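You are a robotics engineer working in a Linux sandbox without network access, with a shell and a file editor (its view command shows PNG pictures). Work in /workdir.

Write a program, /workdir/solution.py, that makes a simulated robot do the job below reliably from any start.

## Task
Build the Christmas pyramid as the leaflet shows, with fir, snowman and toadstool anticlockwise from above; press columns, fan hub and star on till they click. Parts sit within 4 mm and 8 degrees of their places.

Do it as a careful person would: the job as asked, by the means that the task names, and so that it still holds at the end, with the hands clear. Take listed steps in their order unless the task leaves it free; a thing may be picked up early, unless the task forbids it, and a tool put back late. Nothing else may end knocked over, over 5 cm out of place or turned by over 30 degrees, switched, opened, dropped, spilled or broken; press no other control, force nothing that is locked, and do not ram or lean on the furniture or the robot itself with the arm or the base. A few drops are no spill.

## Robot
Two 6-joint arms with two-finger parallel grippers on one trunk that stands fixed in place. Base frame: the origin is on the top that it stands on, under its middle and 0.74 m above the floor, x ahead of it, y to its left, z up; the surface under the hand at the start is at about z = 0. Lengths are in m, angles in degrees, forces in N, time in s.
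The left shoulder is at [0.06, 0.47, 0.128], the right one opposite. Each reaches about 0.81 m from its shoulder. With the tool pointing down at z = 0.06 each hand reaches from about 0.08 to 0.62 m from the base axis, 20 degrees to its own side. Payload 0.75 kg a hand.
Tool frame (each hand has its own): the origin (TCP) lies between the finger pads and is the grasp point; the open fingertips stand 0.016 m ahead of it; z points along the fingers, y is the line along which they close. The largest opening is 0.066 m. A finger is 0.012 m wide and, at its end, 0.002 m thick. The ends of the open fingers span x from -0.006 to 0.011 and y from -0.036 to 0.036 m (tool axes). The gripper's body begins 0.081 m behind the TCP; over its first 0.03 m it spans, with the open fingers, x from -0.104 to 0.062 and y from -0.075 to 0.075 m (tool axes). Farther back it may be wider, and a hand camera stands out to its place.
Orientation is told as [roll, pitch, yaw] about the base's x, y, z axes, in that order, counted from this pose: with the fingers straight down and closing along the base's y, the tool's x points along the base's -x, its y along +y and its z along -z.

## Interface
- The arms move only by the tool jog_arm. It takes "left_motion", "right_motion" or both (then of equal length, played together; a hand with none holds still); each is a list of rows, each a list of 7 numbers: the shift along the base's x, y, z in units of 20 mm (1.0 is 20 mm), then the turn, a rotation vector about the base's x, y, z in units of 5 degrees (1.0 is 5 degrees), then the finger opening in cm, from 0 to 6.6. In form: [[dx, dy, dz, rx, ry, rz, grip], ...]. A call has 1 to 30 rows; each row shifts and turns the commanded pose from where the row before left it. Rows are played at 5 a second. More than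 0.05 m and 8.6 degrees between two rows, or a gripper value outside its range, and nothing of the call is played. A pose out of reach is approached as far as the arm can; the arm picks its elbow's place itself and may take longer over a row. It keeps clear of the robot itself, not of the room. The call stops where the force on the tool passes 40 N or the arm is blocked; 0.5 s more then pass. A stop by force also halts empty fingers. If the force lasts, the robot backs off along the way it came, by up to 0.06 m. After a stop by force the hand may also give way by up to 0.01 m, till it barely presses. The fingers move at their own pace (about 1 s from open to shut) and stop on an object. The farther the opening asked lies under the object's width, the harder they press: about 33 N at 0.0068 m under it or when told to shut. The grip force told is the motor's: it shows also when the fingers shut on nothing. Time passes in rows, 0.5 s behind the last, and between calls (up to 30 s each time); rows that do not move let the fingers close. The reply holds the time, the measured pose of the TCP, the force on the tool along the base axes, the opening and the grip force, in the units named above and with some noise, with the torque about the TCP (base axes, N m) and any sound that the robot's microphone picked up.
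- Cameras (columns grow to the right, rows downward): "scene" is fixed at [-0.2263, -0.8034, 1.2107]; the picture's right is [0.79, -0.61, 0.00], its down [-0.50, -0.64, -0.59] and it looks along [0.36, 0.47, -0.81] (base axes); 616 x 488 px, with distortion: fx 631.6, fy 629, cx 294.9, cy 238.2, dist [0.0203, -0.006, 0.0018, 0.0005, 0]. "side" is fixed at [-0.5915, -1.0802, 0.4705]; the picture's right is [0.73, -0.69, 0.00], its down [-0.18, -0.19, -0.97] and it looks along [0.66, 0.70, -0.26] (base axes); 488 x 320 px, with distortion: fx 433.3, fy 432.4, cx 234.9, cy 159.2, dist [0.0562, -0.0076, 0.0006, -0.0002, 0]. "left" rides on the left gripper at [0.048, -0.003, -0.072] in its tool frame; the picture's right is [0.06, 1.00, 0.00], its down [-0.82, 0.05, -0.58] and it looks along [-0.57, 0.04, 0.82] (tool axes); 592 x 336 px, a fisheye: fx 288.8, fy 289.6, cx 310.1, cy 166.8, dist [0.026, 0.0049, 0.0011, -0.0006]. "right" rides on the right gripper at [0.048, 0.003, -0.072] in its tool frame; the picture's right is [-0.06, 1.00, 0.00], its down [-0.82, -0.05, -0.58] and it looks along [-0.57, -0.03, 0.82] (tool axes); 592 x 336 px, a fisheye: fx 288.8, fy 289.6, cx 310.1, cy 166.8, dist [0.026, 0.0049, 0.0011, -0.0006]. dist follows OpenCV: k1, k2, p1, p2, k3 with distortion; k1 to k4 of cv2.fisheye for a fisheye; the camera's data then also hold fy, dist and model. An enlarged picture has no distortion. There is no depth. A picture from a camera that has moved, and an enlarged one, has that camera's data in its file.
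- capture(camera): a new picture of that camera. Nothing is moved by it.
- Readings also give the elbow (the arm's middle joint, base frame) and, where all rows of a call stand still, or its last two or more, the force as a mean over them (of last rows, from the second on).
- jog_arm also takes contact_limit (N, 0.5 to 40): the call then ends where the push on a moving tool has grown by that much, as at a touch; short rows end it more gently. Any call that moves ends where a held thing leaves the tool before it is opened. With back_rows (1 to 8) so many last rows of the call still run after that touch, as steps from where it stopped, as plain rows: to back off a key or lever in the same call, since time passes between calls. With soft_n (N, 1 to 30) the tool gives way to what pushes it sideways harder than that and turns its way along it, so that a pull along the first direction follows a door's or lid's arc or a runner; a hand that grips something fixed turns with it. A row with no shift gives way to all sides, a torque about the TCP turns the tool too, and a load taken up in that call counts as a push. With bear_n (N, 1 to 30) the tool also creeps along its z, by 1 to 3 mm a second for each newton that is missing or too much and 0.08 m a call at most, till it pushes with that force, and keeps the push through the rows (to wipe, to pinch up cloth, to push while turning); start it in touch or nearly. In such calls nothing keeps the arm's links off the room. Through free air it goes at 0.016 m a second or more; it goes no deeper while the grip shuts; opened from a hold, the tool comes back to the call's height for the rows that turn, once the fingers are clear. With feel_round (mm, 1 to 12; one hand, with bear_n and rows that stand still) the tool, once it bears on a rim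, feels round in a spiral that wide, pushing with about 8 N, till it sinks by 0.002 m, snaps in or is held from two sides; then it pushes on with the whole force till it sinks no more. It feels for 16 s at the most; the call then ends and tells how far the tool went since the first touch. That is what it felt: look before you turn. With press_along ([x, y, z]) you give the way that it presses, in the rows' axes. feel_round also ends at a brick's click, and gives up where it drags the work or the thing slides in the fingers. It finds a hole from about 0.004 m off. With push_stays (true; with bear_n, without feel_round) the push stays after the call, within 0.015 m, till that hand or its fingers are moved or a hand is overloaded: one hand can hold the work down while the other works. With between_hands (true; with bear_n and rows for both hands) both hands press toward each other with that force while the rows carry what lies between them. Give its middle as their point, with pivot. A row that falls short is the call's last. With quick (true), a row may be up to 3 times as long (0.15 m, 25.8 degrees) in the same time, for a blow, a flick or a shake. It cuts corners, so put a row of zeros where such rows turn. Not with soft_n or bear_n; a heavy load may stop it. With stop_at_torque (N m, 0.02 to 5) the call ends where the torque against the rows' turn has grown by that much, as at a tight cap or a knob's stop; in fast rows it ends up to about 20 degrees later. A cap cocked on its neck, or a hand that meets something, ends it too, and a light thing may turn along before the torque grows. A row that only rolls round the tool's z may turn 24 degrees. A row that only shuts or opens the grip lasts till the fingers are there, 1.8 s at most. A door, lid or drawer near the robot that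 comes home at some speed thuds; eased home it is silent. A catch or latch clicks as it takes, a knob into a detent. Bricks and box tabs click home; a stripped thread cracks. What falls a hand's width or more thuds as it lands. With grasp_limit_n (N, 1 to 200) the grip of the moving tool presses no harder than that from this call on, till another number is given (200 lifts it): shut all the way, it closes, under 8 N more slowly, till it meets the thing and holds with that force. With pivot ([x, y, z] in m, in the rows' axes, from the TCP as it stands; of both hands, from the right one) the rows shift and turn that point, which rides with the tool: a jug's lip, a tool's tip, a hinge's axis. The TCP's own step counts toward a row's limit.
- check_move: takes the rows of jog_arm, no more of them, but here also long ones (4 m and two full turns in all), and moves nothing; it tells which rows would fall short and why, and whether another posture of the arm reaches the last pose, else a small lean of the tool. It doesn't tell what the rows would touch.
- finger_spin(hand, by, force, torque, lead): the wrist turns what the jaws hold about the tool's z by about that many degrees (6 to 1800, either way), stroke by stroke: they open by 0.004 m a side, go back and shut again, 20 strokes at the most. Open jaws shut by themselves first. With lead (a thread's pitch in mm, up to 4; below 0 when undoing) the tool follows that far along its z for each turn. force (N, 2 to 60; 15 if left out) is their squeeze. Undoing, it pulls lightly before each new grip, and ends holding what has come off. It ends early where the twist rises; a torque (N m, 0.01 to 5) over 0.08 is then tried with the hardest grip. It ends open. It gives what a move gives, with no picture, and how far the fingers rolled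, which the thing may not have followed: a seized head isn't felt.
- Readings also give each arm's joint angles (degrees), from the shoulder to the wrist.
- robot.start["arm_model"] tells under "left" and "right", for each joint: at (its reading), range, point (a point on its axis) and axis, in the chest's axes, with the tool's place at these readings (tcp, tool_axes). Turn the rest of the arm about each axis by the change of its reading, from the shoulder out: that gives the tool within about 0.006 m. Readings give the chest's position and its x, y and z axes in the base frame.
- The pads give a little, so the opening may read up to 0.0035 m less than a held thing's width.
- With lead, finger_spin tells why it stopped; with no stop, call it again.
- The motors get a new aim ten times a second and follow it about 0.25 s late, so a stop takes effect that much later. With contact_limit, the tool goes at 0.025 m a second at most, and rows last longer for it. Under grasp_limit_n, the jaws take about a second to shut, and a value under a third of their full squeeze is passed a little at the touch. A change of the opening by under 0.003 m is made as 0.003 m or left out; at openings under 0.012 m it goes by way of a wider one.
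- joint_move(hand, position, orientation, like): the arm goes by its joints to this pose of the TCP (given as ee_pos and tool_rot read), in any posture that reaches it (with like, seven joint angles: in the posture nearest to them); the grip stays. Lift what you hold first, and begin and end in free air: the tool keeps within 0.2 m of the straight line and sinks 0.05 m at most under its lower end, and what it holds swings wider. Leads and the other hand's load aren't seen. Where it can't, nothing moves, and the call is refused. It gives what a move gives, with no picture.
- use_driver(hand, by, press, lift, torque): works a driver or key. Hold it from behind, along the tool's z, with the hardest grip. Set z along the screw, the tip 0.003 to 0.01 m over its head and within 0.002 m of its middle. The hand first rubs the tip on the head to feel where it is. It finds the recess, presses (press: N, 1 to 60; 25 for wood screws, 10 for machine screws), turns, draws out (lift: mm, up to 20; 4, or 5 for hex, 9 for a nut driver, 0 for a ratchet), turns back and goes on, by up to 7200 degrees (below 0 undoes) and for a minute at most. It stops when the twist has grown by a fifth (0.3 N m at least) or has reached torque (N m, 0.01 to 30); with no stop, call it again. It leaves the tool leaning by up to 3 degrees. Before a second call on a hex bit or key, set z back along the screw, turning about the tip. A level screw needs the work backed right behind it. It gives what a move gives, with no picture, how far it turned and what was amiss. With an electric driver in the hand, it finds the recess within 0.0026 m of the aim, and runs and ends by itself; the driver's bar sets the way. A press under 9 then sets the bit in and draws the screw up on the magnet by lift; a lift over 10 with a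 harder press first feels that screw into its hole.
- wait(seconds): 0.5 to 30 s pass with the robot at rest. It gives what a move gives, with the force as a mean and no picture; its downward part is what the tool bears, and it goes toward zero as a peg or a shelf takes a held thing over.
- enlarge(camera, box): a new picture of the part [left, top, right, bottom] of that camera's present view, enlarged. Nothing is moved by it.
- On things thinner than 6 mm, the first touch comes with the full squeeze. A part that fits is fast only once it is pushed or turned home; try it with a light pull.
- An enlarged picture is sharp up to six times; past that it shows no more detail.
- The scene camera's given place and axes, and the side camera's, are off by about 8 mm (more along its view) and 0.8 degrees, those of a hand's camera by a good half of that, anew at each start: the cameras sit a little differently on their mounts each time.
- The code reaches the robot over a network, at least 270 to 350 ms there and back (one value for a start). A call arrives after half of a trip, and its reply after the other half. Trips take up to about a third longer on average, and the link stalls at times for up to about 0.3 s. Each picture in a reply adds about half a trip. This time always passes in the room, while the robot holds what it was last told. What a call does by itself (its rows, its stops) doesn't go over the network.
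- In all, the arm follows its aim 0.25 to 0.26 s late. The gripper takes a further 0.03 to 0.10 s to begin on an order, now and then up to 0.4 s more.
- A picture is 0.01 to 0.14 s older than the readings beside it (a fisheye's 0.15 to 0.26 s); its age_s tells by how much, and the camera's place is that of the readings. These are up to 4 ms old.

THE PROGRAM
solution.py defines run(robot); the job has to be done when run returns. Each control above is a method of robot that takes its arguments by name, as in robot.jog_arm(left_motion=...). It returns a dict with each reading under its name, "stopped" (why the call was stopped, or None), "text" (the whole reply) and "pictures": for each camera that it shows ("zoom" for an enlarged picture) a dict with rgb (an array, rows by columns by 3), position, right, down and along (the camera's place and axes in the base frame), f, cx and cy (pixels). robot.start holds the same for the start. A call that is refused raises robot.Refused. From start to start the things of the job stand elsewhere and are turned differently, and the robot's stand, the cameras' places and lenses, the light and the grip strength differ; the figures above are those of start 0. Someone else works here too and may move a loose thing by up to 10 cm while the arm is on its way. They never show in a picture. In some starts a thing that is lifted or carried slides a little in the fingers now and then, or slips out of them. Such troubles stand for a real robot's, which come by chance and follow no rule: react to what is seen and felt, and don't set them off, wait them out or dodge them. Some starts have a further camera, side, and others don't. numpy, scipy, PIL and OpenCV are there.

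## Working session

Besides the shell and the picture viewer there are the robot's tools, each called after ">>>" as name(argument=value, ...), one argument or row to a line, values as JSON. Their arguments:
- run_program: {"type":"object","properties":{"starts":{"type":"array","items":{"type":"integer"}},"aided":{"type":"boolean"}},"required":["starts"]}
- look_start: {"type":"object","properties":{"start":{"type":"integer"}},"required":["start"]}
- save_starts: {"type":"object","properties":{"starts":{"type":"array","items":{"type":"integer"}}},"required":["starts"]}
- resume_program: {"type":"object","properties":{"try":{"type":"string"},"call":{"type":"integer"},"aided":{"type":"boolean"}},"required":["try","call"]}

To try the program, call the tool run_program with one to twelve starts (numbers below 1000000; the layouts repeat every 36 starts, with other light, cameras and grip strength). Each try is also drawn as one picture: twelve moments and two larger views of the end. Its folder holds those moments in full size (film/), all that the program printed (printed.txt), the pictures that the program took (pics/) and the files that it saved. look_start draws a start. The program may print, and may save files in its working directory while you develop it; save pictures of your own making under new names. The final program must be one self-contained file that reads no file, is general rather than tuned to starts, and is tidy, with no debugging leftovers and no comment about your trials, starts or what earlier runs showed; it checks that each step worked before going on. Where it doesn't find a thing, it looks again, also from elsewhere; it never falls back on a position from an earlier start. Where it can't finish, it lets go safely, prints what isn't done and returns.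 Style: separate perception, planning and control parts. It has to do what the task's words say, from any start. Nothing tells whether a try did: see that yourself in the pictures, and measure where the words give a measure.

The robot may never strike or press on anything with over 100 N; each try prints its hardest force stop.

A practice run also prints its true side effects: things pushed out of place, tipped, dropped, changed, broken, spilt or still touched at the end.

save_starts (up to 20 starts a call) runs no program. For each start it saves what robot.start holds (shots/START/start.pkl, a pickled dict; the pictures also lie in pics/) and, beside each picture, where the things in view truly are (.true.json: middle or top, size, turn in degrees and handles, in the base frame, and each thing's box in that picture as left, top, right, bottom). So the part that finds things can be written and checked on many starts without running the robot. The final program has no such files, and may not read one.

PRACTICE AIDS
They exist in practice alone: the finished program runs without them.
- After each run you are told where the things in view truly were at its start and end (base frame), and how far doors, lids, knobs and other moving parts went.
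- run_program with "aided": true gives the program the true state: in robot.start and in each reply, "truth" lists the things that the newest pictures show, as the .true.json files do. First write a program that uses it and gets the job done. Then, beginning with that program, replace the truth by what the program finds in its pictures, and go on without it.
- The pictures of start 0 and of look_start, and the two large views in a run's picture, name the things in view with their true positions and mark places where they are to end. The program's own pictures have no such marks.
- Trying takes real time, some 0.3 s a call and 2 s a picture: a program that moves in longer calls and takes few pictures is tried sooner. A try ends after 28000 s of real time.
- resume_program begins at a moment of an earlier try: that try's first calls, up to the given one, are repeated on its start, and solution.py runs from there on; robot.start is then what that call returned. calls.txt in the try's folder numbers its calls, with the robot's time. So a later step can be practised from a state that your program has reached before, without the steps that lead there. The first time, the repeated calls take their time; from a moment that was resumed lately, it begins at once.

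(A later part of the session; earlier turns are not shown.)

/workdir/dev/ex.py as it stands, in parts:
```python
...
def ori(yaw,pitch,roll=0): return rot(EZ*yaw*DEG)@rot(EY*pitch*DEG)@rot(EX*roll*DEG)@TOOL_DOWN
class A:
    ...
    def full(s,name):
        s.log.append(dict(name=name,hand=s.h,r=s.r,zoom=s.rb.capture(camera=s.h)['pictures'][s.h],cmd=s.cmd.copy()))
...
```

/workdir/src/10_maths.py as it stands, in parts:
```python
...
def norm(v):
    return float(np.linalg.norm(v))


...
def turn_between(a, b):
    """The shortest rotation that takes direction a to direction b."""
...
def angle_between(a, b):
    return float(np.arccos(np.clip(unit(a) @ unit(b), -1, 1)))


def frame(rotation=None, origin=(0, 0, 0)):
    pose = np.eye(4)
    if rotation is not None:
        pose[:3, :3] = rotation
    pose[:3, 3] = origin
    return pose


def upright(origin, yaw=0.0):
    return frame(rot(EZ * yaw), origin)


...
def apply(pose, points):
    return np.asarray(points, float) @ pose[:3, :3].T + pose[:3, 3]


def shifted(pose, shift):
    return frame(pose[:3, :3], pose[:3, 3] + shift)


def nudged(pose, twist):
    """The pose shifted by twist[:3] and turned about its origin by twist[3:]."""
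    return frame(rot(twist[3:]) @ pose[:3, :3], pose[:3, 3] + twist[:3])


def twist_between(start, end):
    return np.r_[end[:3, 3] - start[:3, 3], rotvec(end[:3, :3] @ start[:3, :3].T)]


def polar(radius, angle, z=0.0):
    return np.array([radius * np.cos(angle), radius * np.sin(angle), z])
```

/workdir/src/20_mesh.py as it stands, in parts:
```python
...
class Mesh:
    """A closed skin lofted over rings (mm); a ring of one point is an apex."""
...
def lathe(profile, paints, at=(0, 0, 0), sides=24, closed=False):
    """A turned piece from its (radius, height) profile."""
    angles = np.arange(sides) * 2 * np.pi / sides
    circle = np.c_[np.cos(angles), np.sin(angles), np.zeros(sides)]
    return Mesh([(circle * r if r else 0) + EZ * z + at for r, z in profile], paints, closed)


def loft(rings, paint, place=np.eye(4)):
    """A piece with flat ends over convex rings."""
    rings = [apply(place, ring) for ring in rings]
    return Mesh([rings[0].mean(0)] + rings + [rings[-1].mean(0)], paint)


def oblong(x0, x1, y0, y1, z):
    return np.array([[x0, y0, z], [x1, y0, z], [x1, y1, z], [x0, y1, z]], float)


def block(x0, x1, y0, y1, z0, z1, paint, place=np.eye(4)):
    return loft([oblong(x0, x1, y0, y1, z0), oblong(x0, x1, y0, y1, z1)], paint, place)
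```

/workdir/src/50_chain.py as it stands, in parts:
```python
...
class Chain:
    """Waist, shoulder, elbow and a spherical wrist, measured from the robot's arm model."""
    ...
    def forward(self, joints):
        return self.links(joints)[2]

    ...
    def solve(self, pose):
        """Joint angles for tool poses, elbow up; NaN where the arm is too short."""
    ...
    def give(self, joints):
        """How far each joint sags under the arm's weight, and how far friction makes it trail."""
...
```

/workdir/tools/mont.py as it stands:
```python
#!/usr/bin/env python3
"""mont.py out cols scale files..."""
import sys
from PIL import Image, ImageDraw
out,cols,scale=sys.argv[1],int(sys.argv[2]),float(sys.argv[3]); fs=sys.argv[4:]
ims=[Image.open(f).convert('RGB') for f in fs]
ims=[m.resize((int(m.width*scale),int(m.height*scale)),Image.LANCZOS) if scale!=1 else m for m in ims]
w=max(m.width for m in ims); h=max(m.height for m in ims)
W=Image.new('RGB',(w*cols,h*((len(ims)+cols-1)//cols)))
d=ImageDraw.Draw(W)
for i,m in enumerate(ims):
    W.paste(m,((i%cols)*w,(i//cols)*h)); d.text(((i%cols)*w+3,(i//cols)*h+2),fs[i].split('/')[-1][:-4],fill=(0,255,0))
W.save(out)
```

```bash
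cd /workdir/dev; python - <<E
from eng import *
for s in (0,3):
  L=pickle.load(open(f'/workdir/runs/014_start{s}/log.pkl','rb'))
  for n in dict.fromkeys(e[0] for e in L):
    R=[e for e in L if e[0]==n]; P=np.array([e[1] for e in R])*1e3; Q=np.array([e[2] for e in R])/DEG
    print(s,'%8s'%n,'mean',P.mean(0).round(1),'sd',P.std(0).round(2),'q',Q.mean(0).round(2),Q.std(0).round(2),'dq',(R[0][3]/DEG).round(1))
E
```

```text
0       v2 mean [0.6 0.2 1.5] sd [0.6  0.31 0.78] q [-0.02 -0.08 -0.04  0.14 -0.15 -0.15] [0.02 0.1  0.22 0.11 0.14 0.11] dq [ 0.   0.3  1.9  0.  -2.2 -0. ]
0       v4 mean [-0.4  0.1  2. ] sd [0.76 0.25 0.4 ] q [-0.02 -0.29  0.16  0.1  -0.16 -0.1 ] [0.02 0.13 0.22 0.13 0.13 0.08] dq [ 0.   0.3  1.9  0.  -2.2 -0. ]
0      v12 mean [-2.4  0.1  1. ] sd [0.74 0.28 0.5 ] q [-0.01 -0.59  0.72  0.06 -0.32 -0.11] [0.02 0.1  0.19 0.11 0.09 0.06] dq [ 0.   0.3  1.9  0.  -2.2 -0. ]
0     long mean [-2.9  0.3  1.5] sd [0.58 0.42 0.65] q [-0.01 -0.75  0.89  0.13 -0.42 -0.09] [0.02 0.12 0.19 0.19 0.14 0.24] dq [ 0.   0.6  4.9  0.  -5.5 -0. ]
0    slant mean [-3.6  1.7  1.2] sd [0.87 0.47 0.38] q [ 0.21 -0.83  1.01 -0.08 -0.39  0.11] [0.08 0.14 0.2  0.14 0.16 0.14] dq [-1.1  0.3  1.9  0.8 -2.2 -1.5]
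0  slant12 mean [-5.4  0.6  1.1] sd [0.82 1.19 0.32] q [-0.01 -1.13  1.41  0.24 -0.39 -0.44] [0.22 0.16 0.24 0.31 0.12 0.44] dq [-1.1  0.3  1.9  0.8 -2.2 -1.5]
0      rad mean [-7.5 -1.7  1.9] sd [0.71 0.14 0.86] q [-0.38 -1.31  1.32  0.65  0.28 -1.24] [0.02 0.16 0.14 0.04 0.12 0.06] dq [ 0.   2.6 -1.3 -0.  -1.3  0. ]
0      out mean [-7.2 -1.6  3.5] sd [0.56 0.73 0.93] q [-0.4  -1.38  1.16  0.76  0.37 -1.23] [0.01 0.16 0.18 0.24 0.21 0.24] dq [-0.  -2.   5.2  0.  -3.2 -0. ]
0   stage8 mean [-10.8  -2.1   5.8] sd [1.12 0.58 1.25] q [-0.39 -2.23  1.97  0.52  0.24 -0.89] [0.03 0.22 0.26 0.17 0.22 0.21] dq [0. 0. 0. 0. 0. 0.]
0   stage4 mean [-10.4  -2.4   4.4] sd [1.   0.53 0.5 ] q [-0.4  -2.14  2.15  0.46 -0.09 -0.88] [0.02 0.22 0.39 0.21 0.29 0.22] dq [0. 0. 0. 0. 0. 0.]
0   stage0 mean [-10.4  -2.4   4.4] sd [1.26 0.63 0.62] q [-0.41 -2.12  2.09  0.48  0.   -0.89] [0.02 0.25 0.45 0.21 0.27 0.21] dq [0. 0. 0. 0. 0. 0.]
3       v2 mean [0.7 0.1 1.2] sd [0.27 0.3  0.66] q [ 0.02 -0.07 -0.08  0.   -0.09 -0.03] [0.03 0.07 0.16 0.07 0.13 0.04] dq [ 0.   0.2  2.1  0.1 -2.2 -0.2]
3       v4 mean [-0.5 -0.1  0.6] sd [0.77 0.24 0.59] q [-0.   -0.21  0.21 -0.01 -0.13 -0.05] [0.01 0.17 0.27 0.07 0.16 0.03] dq [ 0.   0.2  2.1  0.1 -2.2 -0.2]
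3      v12 mean [-2.6 -0.1  0.7] sd [0.71 0.29 0.46] q [-0.   -0.6   0.73 -0.04 -0.23 -0.06] [0.02 0.13 0.19 0.09 0.1  0.04] dq [ 0.   0.2  2.1  0.1 -2.2 -0.2]
3     long mean [-2.8  0.3  0.9] sd [0.43 0.48 0.49] q [-0.03 -0.68  0.81  0.13 -0.27 -0.01] [0.02 0.12 0.2  0.16 0.17 0.18] dq [ 0.   0.2  5.4  0.1 -5.6 -0.5]
3    slant mean [-3.5  0.8  0.8] sd [0.5  0.21 0.33] q [-0.05 -0.77  0.97  0.3  -0.29 -0.37] [0.07 0.1  0.16 0.13 0.15 0.1 ] dq [-1.1  0.2  2.   0.3 -2.1 -1.3]
3  slant12 mean [-5.5 -1.   0.6] sd [0.6  0.9  0.61] q [-0.43 -1.12  1.49  0.64 -0.38 -1.08] [0.17 0.15 0.25 0.18 0.16 0.31] dq [-1.1  0.2  2.   0.3 -2.1 -1.3]
3      rad mean [-7.6 -3.1  1.7] sd [0.46 0.23 0.81] q [-0.81 -1.41  1.67  0.89 -0.09 -1.58] [0.03 0.1  0.15 0.01 0.15 0.03] dq [ 0.1  2.5 -1.2  0.  -1.3 -0.1]
3      out mean [-7.  -4.4  2.6] sd [0.34 0.35 0.29] q [-0.8  -1.39  1.45  0.51  0.   -1.44] [0.02 0.11 0.17 0.09 0.15 0.07] dq [-0.1 -2.3  5.5  0.1 -3.2 -0.3]
3   stage8 mean [-8.6 -3.9  3.8] sd [0.48 0.3  1.1 ] q [-0.79 -1.96  2.06  0.6  -0.36 -1.35] [0.02 0.19 0.25 0.07 0.22 0.08] dq [0. 0. 0. 0. 0. 0.]
3   stage4 mean [-8.5 -4.1  4.8] sd [0.64 0.25 0.88] q [-0.8  -2.03  2.    0.6  -0.33 -1.34] [0.02 0.17 0.23 0.06 0.17 0.04] dq [0. 0. 0. 0. 0. 0.]
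3   stage0 mean [-8.7 -4.   5.2] sd [0.62 0.32 1.  ] q [-0.79 -2.08  2.    0.59 -0.27 -1.31] [0.01 0.17 0.25 0.07 0.19 0.07] dq [0. 0. 0. 0. 0. 0.]
```

```bash
cd /workdir/dev; head -c 600 ../runs/014_start0/calls.txt; ls ../runs/014_start0; python - <<E
from ex import *
s0=pickle.load(open('/workdir/shots/0/start.pkl','rb')); ch=Chain(s0['arm_model']['right'],np.array([0,0,.128])); tip=np.array([0,0,.03])
def aims(A,B,n,s=None):
    qs=[ch.solve(nudged(A,twist_between(A,B)*k/n)) for k in range(n+1)]
    if s is None: s=np.sign(qs[-1]-qs[0])*(np.abs(qs[-1]-qs[0])>.1*DEG)
    return [q-ch.give(q)[0]+s*ch.give(q)[1] for q in qs]
U6=np.array([.02]*3+[5*DEG]*3)
for which,s in ((0,0),(1,3)):
    G=[frame(ori(0,-35),[.59,-.47,.2]),frame(ori(15,-15),[.53,-.47,.19])][which]; calls=[]
    for name,off,n,tail in [('v2',[0,0,.012],2,0),('v4',[0,0,.012],4,0),('v12',[0,0,.012],12,0),('long',[0,0,.03],5,0),('slant',[0,.008,.012],4,0),('slant12',[0,.008,.012],12,0),('rad',[-.012,0,.012],4,0),('out',[.012,0,.012],4,0)]:
        U=shifted(G,off); calls+=[(name,aims(G,U,2)+aims(U,G,n))]*10
    L=pickle.load(open(f'/workdir/runs/014_start{s}/log.pkl','rb'))
    obs=np.array([e[1] for e in L[:80]])*1e3; print('obs',obs.reshape(8,10,3).mean(1).round(1).tolist())
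    def euler_round(P,a,b):
        e=Rotation.from_matrix(P[:3,:3]@TOOL_DOWN).as_euler('xyz',degrees=True); return frame(Rotation.from_euler('xyz',np.round(e/b)*b,degrees=True).as_matrix()@TOOL_DOWN,np.round(P[:3,3]/a)*a)
    for hyp in ['row.01','row.02','row.05','row.1','row.001','abs.1','abs1','call.1','call1']:
        C=ch.forward(calls[0][1][-1]); last=C; out=[]
        for name,A_ in calls:
            for a in A_:
                P=ch.forward(a); t=twist_between(last,P); last=P
                if hyp[:3]=='row': k=float(hyp[3:]); t=np.round(t/U6/k)*k*U6
                C=nudged(C,t)
                if hyp[:3]=='abs': C=euler_round(C,float(hyp[3:])*MM,.1)
            if hyp[:4]=='call': C=euler_round(C,float(hyp[4:])*MM,.1)
            out.append(apply(C,tip)-apply(last,tip))
        out=np.array(out)*1e3; print(hyp,(obs-out).std(0).round(2),out.reshape(8,10,3).mean(1).round(1)[[2,5,7]].tolist())
E
```

```text
1 1.1 s joint_move
2 4.4 s jog_arm
3 6.4 s jog_arm
4 8.4 s jog_arm
5 10.5 s jog_arm
6 12.5 s jog_arm
7 14.5 s jog_arm
8 16.5 s jog_arm
9 18.6 s jog_arm
10 20.7 s jog_arm
11 22.8 s jog_arm
12 24.8 s jog_arm
13 27.2 s jog_arm
14 29.6 s jog_arm
15 32.0 s jog_arm
16 34.5 s jog_arm
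17 37.0 s jog_arm
18 39.4 s jog_arm
19 41.8 s jog_arm
20 44.3 s jog_arm
21 46.7 s jog_arm
22 49.2 s jog_arm
23 53.2 s jog_arm
24 57.3 s jog_arm
25 61.3 s jog_arm
26 65.4 s jog_arm
27 69.4 s jog_arm
28 73.5 s jog_arm
29 77.5 s jog_arm
30 81.5 s jog_arm
31 85.5 s jog_arm
32 89.5 s jog_arm
33 92.1 s jog_arm
34 94.8 s jog_arcalls.txt
film
film.png
log.pkl
pics
printed.txt
solution.py
obs [[0.6, 0.2, 1.5], [-0.4, 0.1, 2.0], [-2.4, 0.1, 1.0], [-2.9, 0.3, 1.5], [-3.6, 1.7, 1.2], [-5.4, 0.6, 1.1], [-7.5, -1.7, 1.9], [-7.2, -1.6, 3.5]]
row.01 [1.57 5.9  4.69] [[0.0, 0.0, -5.1], [-2.0, 7.0, -11.1], [-4.2, 11.4, -13.1]]
row.02 [ 4.49  6.29 21.65] [[-10.2, 0.0, -21.2], [-22.2, -8.8, -49.2], [-17.6, -16.1, -57.9]]
row.05 [14.27 17.69 17.47] [[25.5, 0.0, -25.5], [35.5, -23.4, -55.5], [39.9, -41.9, -44.6]]
row.1 [ 29.36  36.3  104.27] [[0.0, 0.0, -106.0], [20.0, 43.9, -246.0], [81.7, 79.8, -281.6]]
row.001 [2.89 0.93 0.98] [[0.6, 0.0, 0.5], [0.4, -1.1, 0.8], [-0.1, -1.6, 0.9]]
abs.1 [0.57 0.87 0.69] [[-3.0, -0.0, 0.0], [-6.0, -1.5, 0.0], [-8.0, -3.0, 2.9]]
abs1 [14.34 17.31 17.45] [[25.1, -0.0, -25.0], [35.1, -22.7, -55.0], [39.8, -41.0, -43.9]]
call.1 [2.85 1.2  1.01] [[0.0, -0.0, -0.0], [0.0, -0.0, -0.0], [0.0, -0.0, -0.0]]
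call1 [2.8  1.18 1.07] [[-0.5, -0.0, -0.5], [-0.5, 0.1, -0.5], [-0.7, -0.0, -0.7]]
obs [[0.7, 0.1, 1.2], [-0.5, -0.1, 0.6], [-2.6, -0.1, 0.7], [-2.8, 0.3, 0.9], [-3.5, 0.8, 0.8], [-5.5, -1.0, 0.6], [-7.6, -3.1, 1.7], [-7.0, -4.4, 2.6]]
row.01 [1.59 5.08 2.23] [[0.0, 0.0, 0.0], [-2.0, 4.1, -0.1], [-3.8, 7.5, -4.0]]
row.02 [ 4.8   5.49 22.96] [[-10.2, 0.0, -21.2], [-22.3, -8.6, -52.9], [-12.2, -16.1, -59.8]]
row.05 [ 2.95 16.06  0.73] [[0.0, 0.0, -0.0], [-10.0, -22.5, -0.1], [-8.4, -40.3, 0.6]]
row.1 [ 29.07  37.71 110.9 ] [[0.0, 0.0, -106.0], [19.6, 44.8, -266.0], [80.9, 81.6, -290.8]]
row.001 [2.74 2.63 0.81] [[1.1, 0.0, 0.0], [0.6, 1.7, -0.0], [-0.3, 2.3, 0.2]]
abs.1 [0.42 0.83 0.75] [[-3.1, 0.1, -0.1], [-5.8, -2.8, 0.9], [-7.5, -4.7, 3.0]]
abs1 [ 2.9  16.39  0.8 ] [[-0.2, -0.0, 0.0], [-10.0, -23.1, 0.0], [-9.2, -40.9, 0.4]]
call.1 [2.8  1.76 0.85] [[-0.0, -0.0, 0.0], [-0.0, -0.0, 0.1], [0.0, -0.1, 0.1]]
call1 [2.71 1.69 0.83] [[-0.2, -0.0, 0.0], [-0.2, 0.6, 0.0], [-0.7, -0.1, 0.3]]
```

```bash
cd /workdir
python tools/mont.py /tmp/m.png 3 1.0 shots/0/pics/000_side.png shots/1/pics/000_s*.png shots/2/pics/000_s*.png shots/4/pics/000_s*.png; ls shots/[124]/pics/*.png
```

```text
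shots/1/pics/000_left.png
shots/1/pics/000_right.png
shots/1/pics/000_scene.png
shots/1/pics/000_side.png
shots/2/pics/000_left.png
shots/2/pics/000_right.png
shots/2/pics/000_scene.png
shots/2/pics/000_side.png
shots/4/pics/000_left.png
shots/4/pics/000_right.png
shots/4/pics/000_scene.png
shots/4/pics/000_side.png
```

View /tmp/m.png

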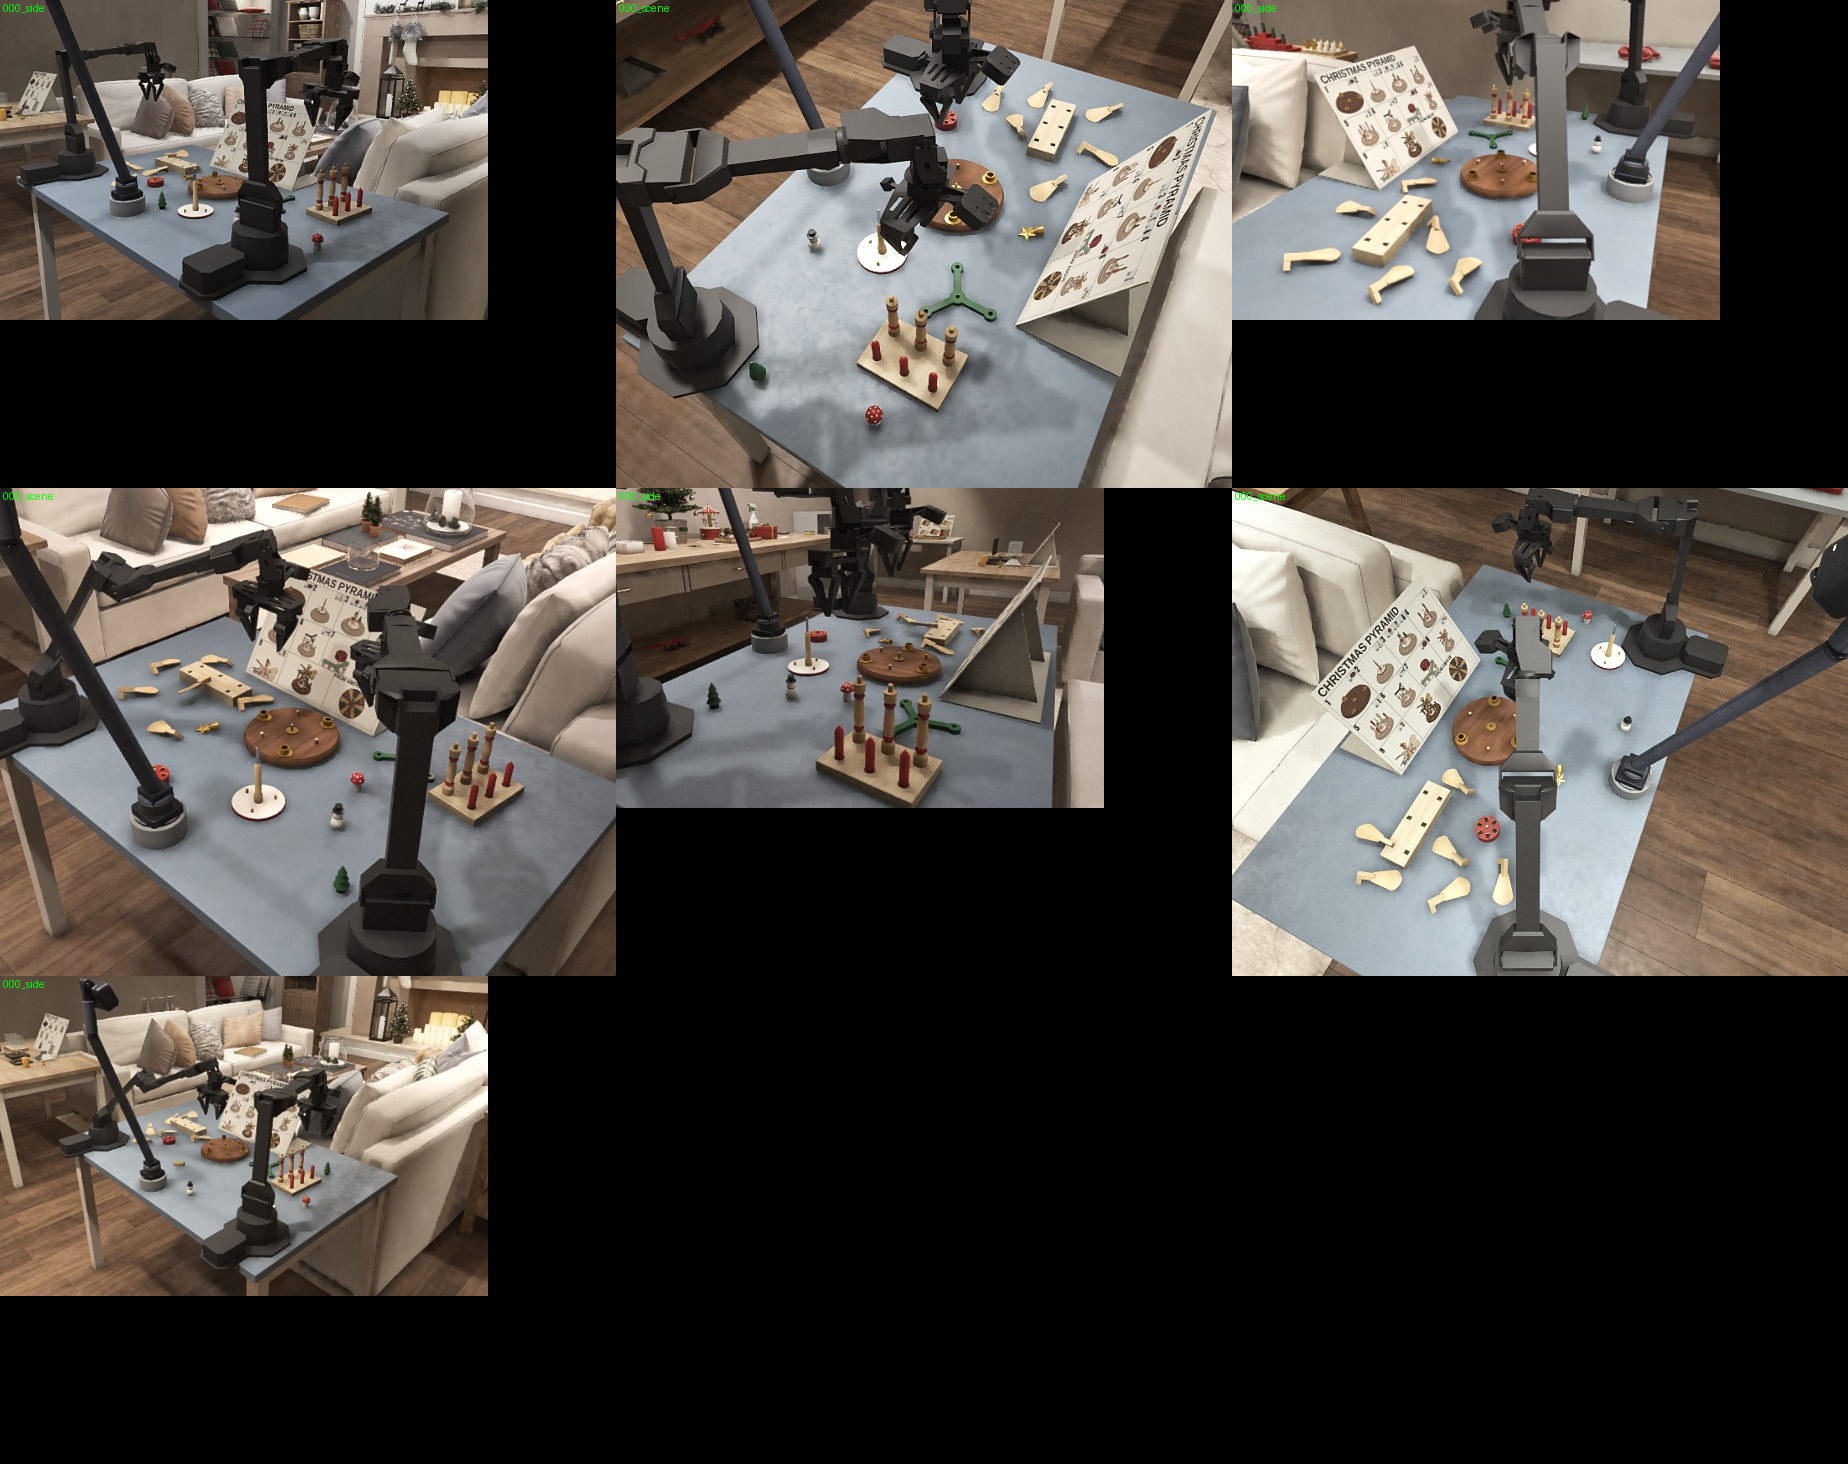

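```bash
cd /workdir; cat > src/00_head.py <<'E'
"""Builds the Christmas pyramid with two arms, in the order of the leaflet."""

from collections import namedtuple
from functools import cached_property

import cv2
import numpy as np
from scipy.spatial import ConvexHull
from scipy.spatial.transform import Rotation
E
cat > src/30_shapes.py <<'E'

def surface_points(meshes, spacing):
    """Points on the skin of a body, about that far apart."""
    found = []
    for mesh in meshes:
        corners = mesh.verts[mesh.faces]
        longest = np.linalg.norm(corners - np.roll(corners, 1, 1), axis=2).max(1)
        steps = np.ceil(longest / spacing).astype(int)
        for count in np.unique(steps):
            shares = [(i, j, count - i - j) for i in range(count + 1) for j in range(count + 1 - i)]
            found.append((np.array(shares) / count @ corners[steps == count]).reshape(-1, 3))
    points = np.vstack(found)
    points = points[np.argsort(-np.linalg.norm(points - points.mean(0), axis=1))]
    cells = np.floor(points / spacing + 0.5).astype(int) @ [1, 1000, 1000000]
    return points[np.unique(cells, return_index=True)[1]]


class Kind:
    """A sort of thing: its shape, its symmetry about z (0 for round) and its telling paint."""

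    def __init__(self, name, meshes, folds, paint):
        self.name, self.meshes, self.folds, self.paint = name, meshes, folds, paint
        self.verts = np.vstack([mesh.verts for mesh in meshes])
        self.middle = (self.verts.min(0) + self.verts.max(0)) / 2
        self.radius = np.linalg.norm(self.verts - self.middle, axis=1).max()

    @cached_property
    def fine(self):
        return surface_points(self.meshes, max(2 * MM, self.radius / 30))

    @cached_property
    def coarse(self):
        return surface_points(self.meshes, max(10 * MM, self.radius / 14))

    @cached_property
    def mass_centre(self):
        corners = np.vstack([mesh.verts[mesh.faces] for mesh in self.meshes])
        return np.average(corners.sum(1) / 4, 0, np.linalg.det(corners))

    @cached_property
    def rests(self):
        """The poses in which it lies still on the plane z = 0, the steadiest first."""
        hull = ConvexHull(self.verts)
        rests = []
        for corners, plane in zip(self.verts[hull.simplices] - self.mass_centre, hull.equations):
            down = plane[:3]
            sides = np.cross(corners, np.roll(corners, 1, 0)) @ down
            if sides.min() * sides.max() >= -1e-10:
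                same = [abs(np.arccos(down[2]) - np.arccos(other[2])) if self.folds == 0
                        else angle_between(down, other) for _, other, _ in rests]
                if min(same, default=9) > 10 * DEG:
                    rests.append((corners[0] @ down, down, -plane[3]))
        rests.sort(key=lambda rest: rest[0])
        return [frame(turn_between(down, -EZ), EZ * height) for _, down, height in rests]


def thirds(radius, z=0.0, first=0.0):
    return [polar(radius, first + k * 120 * DEG, z) for k in range(3)]


def peg(radius, bottom, top, paint, at=(0, 0, 0)):
    return lathe([(0, bottom), (radius, bottom), (radius, top - 1), (radius - 0.9, top), (0, top)], paint, at, 14)


def ring(inner, outer, height, paint, at=(0, 0, 0)):
    return lathe([(inner, 0), (outer, 0), (outer, height), (inner, height)], paint, at, closed=True)


def base_meshes():
    top = 24.3
    cup = [(0, top), (16.9, top), (16.9, 27.2), (10.1, 27.2), (10.1, 40), (7.04, 40), (7.04, 27.2), (0, 27.2)]
    return ([lathe([(0, 0), (100, 0), (105, 7), (105, 14.7), (100.26, top), (0, top)], BROWN, sides=60),
             lathe([(0, top), (12.9, top), (12.9, 28.1), (0, 28.1)], GOLD), peg(2.5, 28.1, 45, STEEL)]
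            + [peg(3.9, top, 36.8, WOOD, at) for at in thirds(68.5)]
            + [lathe(cup, [GOLD] * 5 + [HOLLOW] * 2, at) for at in thirds(83.41, first=60 * DEG)])


def turntable_meshes():
    spindle = [(0, 7.2), (8.87, 7.2), (8.87, 23.3), (6.47, 28.6), (6.47, 92.9), (3.87, 97.3),
               (3, 97.3), (3, 133.5), (1.7, 135), (0, 135)]
    return ([lathe([(0, 0), (51.66, 0), (51.66, 6.5), (51.17, 7.2), (0, 7.2)], [RED] * 3 + [WHITE], sides=48),
             lathe(spindle, [WOOD] * 6 + [STEEL] * 3, sides=18)]
            + [peg(2.9, 7.2, 17.3, WOOD, at) for at in thirds(34)])


def yoke_meshes():
    return ([ring(3.83, 14.27, 10.7, GREEN)] + [ring(4.45, 11.58, 10.7, GREEN, at) for at in thirds(68.6)]
            + [block(10, 60.6, -6.6, 6.6, 0.3, 10.3, GREEN, upright((0, 0, 0), k * 120 * DEG)) for k in range(3)])


def hub_meshes():
    sockets = [upright((0, 0, 0), k * 60 * DEG) for k in range(6)]
    return ([lathe([(0, 0), (28.65, 0), (28.65, 19.86), (27.71, 21), (0, 21)], RED, sides=36), peg(3.5, 21, 30.8, WOOD)]
            + [block(12.91, 25.68, -5.2, 5.2, 20, 21.02, HOLLOW, socket) for socket in sockets])


def vane_meshes():
    half = [(25.9, 9.95), (71, 22.05), (76.7, 21.2), (81, 18.2), (87.7, 7.7)]
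    blade = half + [(89.3, 0)] + [(x, -y) for x, y in half[::-1]]
    return [block(-5, 31.5, -4.9, 4.9, 0, 12, WOOD), block(-5, 5, -4, 4, -16, 0, WOOD),
            loft([[(x, y, z) for x, y in blade] for z in (-1.25, 1.25)], WOOD, frame(rot(EX * 30 * DEG), (0, 0, 6)))]


def star_meshes():
    collar = [(0, 12), (3.73, 12), (3.73, 1), (4.73, 0), (8.95, 0), (8.95, 13.15), (5.1, 17.7), (3.5, 29), (0, 29)]
    angles, radii = np.arange(10) * 36 * DEG, np.tile([18.88, 8.78], 5)
    rims = [np.c_[radii * np.sin(angles), np.full(10, y), 33.73 + radii * np.cos(angles)] for y in (-2.28, 2.28)]
    return [lathe(collar, [HOLLOW] * 2 + [GOLD] * 6), Mesh([(0, -5, 33.73)] + rims + [(0, 5, 33.73)], GOLD)]


def rack_meshes():
    return ([block(-79, 79, -54, 54, 0, 18.5, PALE)]
            + [lathe([(0, 18), (8.3, 18), (8.3, 18.52), (0, 18.52)], HOLLOW, (x, -28, 0), 16) for x in (-55, 0, 55)])


def tray_meshes():
    return [block(-34, 34, -99, 99, 0, 30, PALE)]


def leaflet_meshes():
    outline = [(0, 0), (142, 266), (146, 264), (200, 0)]
    return [loft([[(x, y, z) for x, z in outline] for y in (-210, 210)], WHITE)]


BASE = Kind("base", base_meshes(), 3, BROWN)
TURNTABLE = Kind("turntable", turntable_meshes(), 3, WHITE)
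FIR = Kind("fir", [lathe([(0, 0), (8.83, 0), (8.83, 12.85), (13.87, 12.85), (6.27, 26.76), (10.88, 26.76),
                          (4.38, 39.65), (7.88, 39.65), (1, 54.5), (0, 54.5)], [HOLLOW] * 2 + [GREEN] * 7)], 0, GREEN)
SNOWMAN = Kind("snowman", [lathe([(0, 0), (10.2, 0), (13.44, 11.06), (11.63, 19.5), (8.92, 24.84), (8.9, 26.77),
                                  (9.36, 31.66), (7.2, 39.25), (10.86, 39.25), (10.86, 40.7), (6.9, 40.7),
                                  (6.9, 51.64), (0, 51.64)], [WHITE] * 4 + [RED] + [WHITE] * 2 + [BLACK] * 5)], 0, WHITE)
TOADSTOOL = Kind("toadstool", [lathe([(0, 0), (9, 0), (9, 24.8), (13.91, 24.8), (14, 28.4), (10.52, 36.8), (3.3, 41),
                                      (0, 41)], [WHITE] * 2 + [RED] * 5)], 0, RED)
COLUMN = Kind("column", [lathe([(0, 0), (10.87, 0), (10.87, 15.9), (6.9, 20.25), (9.23, 24.86), (6.9, 29.76),
                                (9.04, 47.6), (6.94, 78), (9.19, 82.76), (6.94, 87.73), (9.9, 91.87), (9.9, 104.8),
                                (3.9, 104.8), (3.9, 115.9), (2.2, 118), (0, 118)],
                               [WOOD] * 3 + [RED] * 2 + [WOOD] * 2 + [RED] * 2 + [WOOD] * 6, sides=20)], 0, WOOD)
TAPER = Kind("taper", [lathe([(0, 0), (6.87, 0), (6.87, 59.5), (1.95, 67.4), (0, 67.4)], RED, sides=20)], 0, RED)
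YOKE = Kind("yoke", yoke_meshes(), 3, GREEN)
HUB = Kind("hub", hub_meshes(), 6, RED)
VANE = Kind("vane", vane_meshes(), 1, WOOD)
STAR = Kind("star", star_meshes(), 2, GOLD)
RACK = Kind("rack", rack_meshes(), 1, PALE)
TRAY = Kind("tray", tray_meshes(), 2, PALE)
LEAFLET = Kind("leaflet", leaflet_meshes(), 1, WHITE)

# The gripper as convex pieces in the tool's frame; a finger's y counts from its inner tip.
FINGER = [np.vstack([oblong(-1.2, 9, 0, 1.9, 16.3), oblong(-17, 18.6, 4, 20.5, -30)]),
          np.vstack([oblong(-17, 18.6, 4, 20.5, -30), oblong(-28, 28, 5, 26, -50), oblong(-24, 24, 5, 26, -75)])]
PALM = [np.vstack([oblong(x0, x1, -y, y, z0), oblong(x0, x1, -y, y, z1)]) for x0, x1, y, z0, z1 in
        [(-23, 23, 78, -104, -71), (37, 67, 14, -97, -67), (-108, 40, 28, -144, -90), (-38, 38, 38, -230, -100)]]
FINGER_MESHES = [loft(np.split(piece, len(piece) // 4), BLACK) for piece in FINGER]


def finger_bodies(tool, gap):
    """Both fingers as bodies that can hide things from a camera."""
    mirrored = frame(rot(EZ * np.pi), (7.8 * MM, -gap / 2, 0))
    return [(FINGER_MESHES, tool @ frame(None, EY * gap / 2)), (FINGER_MESHES, tool @ mirrored)]

E
cd dev; python - <<'E'
import time; t=time.time()
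from eng import *
print(time.time()-t)
for K in (BASE,TURNTABLE,FIR,SNOWMAN,TOADSTOOL,COLUMN,TAPER,YOKE,HUB,VANE,STAR,RACK,TRAY,LEAFLET):
    t=time.time(); print(K.name,len(K.fine),len(K.coarse),K.mass_centre*1e3,round(time.time()-t,2))
    for R in K.rests: print('    ',Rotation.from_matrix(R[:3,:3]).as_euler('xyz',degrees=True).round(),round(R[2,3]*1e3,1),'com',round(apply(R,K.mass_centre)[2]*1e3,1))
E
```

```text
0.5709466934204102
base 7280 914 [-0.     0.    12.492] 0.02
     [ 0. -0.  0.] 0.0 com 12.5
     [175.  -3. -60.] 44.9 com 32.5
     [90.  9.  9.] 104.9 com 104.9
     [90. 27. 27.] 104.9 com 104.9
     [-90. -63.  63.] 104.9 com 104.9
     [90. 81. 81.] 104.9 com 104.9
     [-90. -45.  45.] 104.9 com 104.9
     [-90.  -9.   9.] 104.9 com 104.9
     [-90.  75. -75.] 104.9 com 104.9
     [-90.  39. -39.] 104.9 com 104.9
     [90. 45. 45.] 104.9 com 104.9
     [90. 57. 57.] 104.9 com 104.9
     [-90. -75.  75.] 104.9 com 104.9
     [-90.  15. -15.] 104.9 com 104.9
     [90. -3. -3.] 104.9 com 104.9
     [ 90. -21. -21.] 104.9 com 104.9
     [ 90. -87. -87.] 104.9 com 104.9
     [90. 69. 69.] 104.9 com 104.9
     [-90.  27. -27.] 104.9 com 104.9
     [-90.  63. -63.] 104.9 com 104.9
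     [-90. -21.  21.] 104.9 com 104.9
     [-90.   3.  -3.] 104.9 com 104.9
     [ 90. -63. -63.] 104.9 com 104.9
     [-90.  51. -51.] 104.9 com 104.9
     [-90.  87. -87.] 104.9 com 104.9
     [-90. -33.  33.] 104.9 com 104.9
     [ 90. -75. -75.] 104.9 com 104.9
     [ 90. -45. -45.] 104.9 com 104.9
     [ 90. -33. -33.] 104.9 com 104.9
turntable 3202 256 [-0.    -0.    12.822] 0.01
     [ 0. -0.  0.] -0.0 com 12.8
     [117. -38. -59.] 50.5 com 45.9
     [-112.   17.  -26.] 50.5 com 45.9
     [153.  66. 140.] 50.5 com 45.9
     [-117.  -38.   59.] 50.5 com 45.9
     [-117.   38.  -59.] 50.5 com 45.9
     [117.  38.  59.] 50.5 com 45.9
     [112.  17.  26.] 50.5 com 45.9
     [ 153.  -66. -140.] 50.5 com 45.9
     [-153.  -66.  140.] 50.5 com 45.9
     [131.  57. 100.] 50.5 com 45.9
     [ 131.  -57. -100.] 50.5 com 45.9
     [-125.  -51.   84.] 50.5 com 45.9
     [111.   4.   5.] 50.5 com 45.9
     [-125.   51.  -84.] 50.5 com 45.9
     [-111.    4.   -5.] 50.5 com 45.9
     [113. -24. -36.] 50.5 com 45.9
     [-170.   69. -166.] 50.5 com 45.9
     [-113.  -24.   36.] 50.5 com 45.9
     [-140.   62. -118.] 50.5 com 45.9
     [-111.  -10.   15.] 50.5 com 45.9
     [111. -10. -15.] 50.5 com 45.9
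     [180.   0. 180.] 135.0 com 122.2
fir 1084 44 [-0.    -0.    20.322] 0.0
     [102.   7.   9.] 16.1 com 11.9
     [ 0. -0.  0.] -0.0 com 20.3
     [180.   0. 180.] 54.5 com 34.2
snowman 1166 47 [ 0.     0.    20.472] 0.0
     [-96.  37. -41.] 14.2 com 12.5
     [ 0. -0.  0.] 0.0 com 20.5
     [180.   0. 180.] 51.6 com 31.2
toadstool 1004 42 [-0.     0.    22.111] 0.0
     [79. -7. -6.] 8.8 com 13.0
     [-124.   47.  -79.] 23.6 com 15.2
     [-160.   24. -101.] 37.0 com 17.9
     [180.   0. 180.] 41.0 com 18.9
     [ 0. -0.  0.] 0.0 com 22.1
column 2014 90 [-0.    -0.    51.218] 0.0
     [91. 63. 64.] 10.9 com 10.4
     [ 0. -0.  0.] -0.0 com 51.2
     [180.   0. 180.] 118.0 com 66.8
taper 826 36 [ 0.     0.    31.593] 0.0
     [90. -9. -9.] 6.8 com 6.8
     [ 0. -0.  0.] -0.0 com 31.6
     [180.   0. 180.] 67.4 com 35.8
yoke 1689 136 [-0.     0.     5.323] 0.0
     [ 0. -0.  0.] 0.0 com 5.3
     [180.   0. 180.] 10.7 com 5.4
     [ -0. -90.   0.] 45.9 com 45.9
     [90. 30. 30.] 45.9 com 45.9
     [-90.  30. -30.] 45.9 com 45.9
hub 2965 99 [ 0.   -0.   10.73] 0.0
     [ 0. -0.  0.] -0.0 com 10.7
     [161.   9.  50.] 29.6 com 19.6
     [167.  17. 108.] 29.6 com 19.6
     [159.  -2. -10.] 29.6 com 19.6
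     [-159.    2.  -10.] 29.6 com 19.6
     [178.  21. 170.] 29.6 com 19.6
     [-178.  -21.  170.] 29.6 com 19.6
     [-162.   12.  -68.] 29.6 com 19.6
     [-162.  -12.   68.] 29.6 com 19.6
     [162. -12. -68.] 29.6 com 19.6
     [ 171.  -19. -128.] 29.6 com 19.6
     [-171.   19. -128.] 29.6 com 19.6
     [180.   0. 180.] 30.8 com 20.1
     [-90. -65.  65.] 28.5 com 28.5
     [90. 55. 55.] 28.5 com 28.5
     [-90. -25.  25.] 28.5 com 28.5
     [ 90. -45. -45.] 28.5 com 28.5
     [-90.   5.  -5.] 28.5 com 28.5
     [-90.  -5.   5.] 28.5 com 28.5
     [-90. -35.  35.] 28.5 com 28.5
     [ 90. -25. -25.] 28.5 com 28.5
     [-90. -75.  75.] 28.5 com 28.5
     [-90. -55.  55.] 28.5 com 28.5
     [-90.  35. -35.] 28.5 com 28.5
     [90. 65. 65.] 28.5 com 28.5
     [ 90. -55. -55.] 28.5 com 28.5
     [ 90. -75. -75.] 28.5 com 28.5
     [90. 85. 85.] 28.5 com 28.5
     [90. 75. 75.] 28.5 com 28.5
     [-90.  85. -85.] 28.5 com 28.5
     [-90.  75. -75.] 28.5 com 28.5
     [ 90. -35. -35.] 28.5 com 28.5
     [90. 35. 35.] 28.5 com 28.5
     [90. 25. 25.] 28.5 com 28.5
     [-90.  15. -15.] 28.5 com 28.5
     [-90.  25. -25.] 28.5 com 28.5
     [-90.  45. -45.] 28.5 com 28.5
     [-90.  55. -55.] 28.5 com 28.5
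     [90. -5. -5.] 28.5 com 28.5
     [90.  5.  5.] 28.5 com 28.5
     [ 90. -15. -15.] 28.5 com 28.5
     [-90. -45.  45.] 28.5 com 28.5
     [90. 45. 45.] 28.5 com 28.5
     [ 90. -65. -65.] 28.5 com 28.5
     [90. 15. 15.] 28.5 com 28.5
     [-90.  65. -65.] 28.5 com 28.5
     [-90. -15.  15.] 28.5 com 28.5
     [-90. -85.  85.] 28.5 com 28.5
     [ 90. -85. -85.] 28.5 com 28.5
vane 1867 53 [33.686 -0.     4.323] 0.0
     [165.   0.   0.] 12.8 com 8.7
     [154.   6.  25.] 16.1 com 8.8
     [133.   0.   0.] 11.8 com 8.8
     [-87. -10.  10.] 5.7 com 12.0
     [-38.  12.  -4.] 15.8 com 12.2
     [ 90. -11. -11.] 5.8 com 12.2
     [-57.   4.  -2.] 12.4 com 12.6
     [34.  0.  0.] 15.5 com 19.0
     [  0. -90.   0.] 5.0 com 38.7
star 938 33 [-0.    0.   20.61] 0.0
     [100.  -7.  -8.] 10.9 com 7.5
     [-100.    7.   -8.] 10.9 com 7.5
     [-100.   -7.    8.] 10.9 com 7.5
     [100.   7.   8.] 10.9 com 7.5
     [ 0. 77.  0.] 8.7 com 13.3
     [  0. -77.   0.] 8.7 com 13.3
     [ 0. -0.  0.] 0.0 com 20.6
     [180. -36. 180.] 42.6 com 25.9
     [180.  36. 180.] 42.6 com 25.9
rack 4410 426 [-0.    -0.029  9.259] 0.0
     [-180.    0.    0.] 18.5 com 9.3
     [ 0. -0.  0.] -0.0 com 9.3
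     [90.  0.  0.] 54.0 com 54.0
     [-90.   0.   0.] 54.0 com 54.0
     [-0. 90.  0.] 79.0 com 79.0
     [  0. -90.   0.] 79.0 com 79.0
tray 3610 398 [ 0.  0. 15.] 0.01
     [ 0. -0.  0.] -0.0 com 15.0
     [180.   0. 180.] 30.0 com 15.0
     [  0. -90.   0.] 34.0 com 34.0
     [-0. 90.  0.] 34.0 com 34.0
     [90.  0.  0.] 99.0 com 99.0
     [-90.   0.   0.] 99.0 com 99.0
leaflet 5151 1097 [114.852  -0.     90.207] 0.01
     [180. -62. 180.] 0.0 com 58.8
     [180.  78. 180.] 195.9 com 65.3
     [ 0. -0.  0.] -0.0 com 90.2
     [90.  0.  0.] 210.0 com 210.0
     [-90.   0.   0.] 210.0 com 210.0<sys>:0: UserWarning: Gimbal lock detected. Setting third angle to zero since it is not possible to uniquely determine all angles.
```

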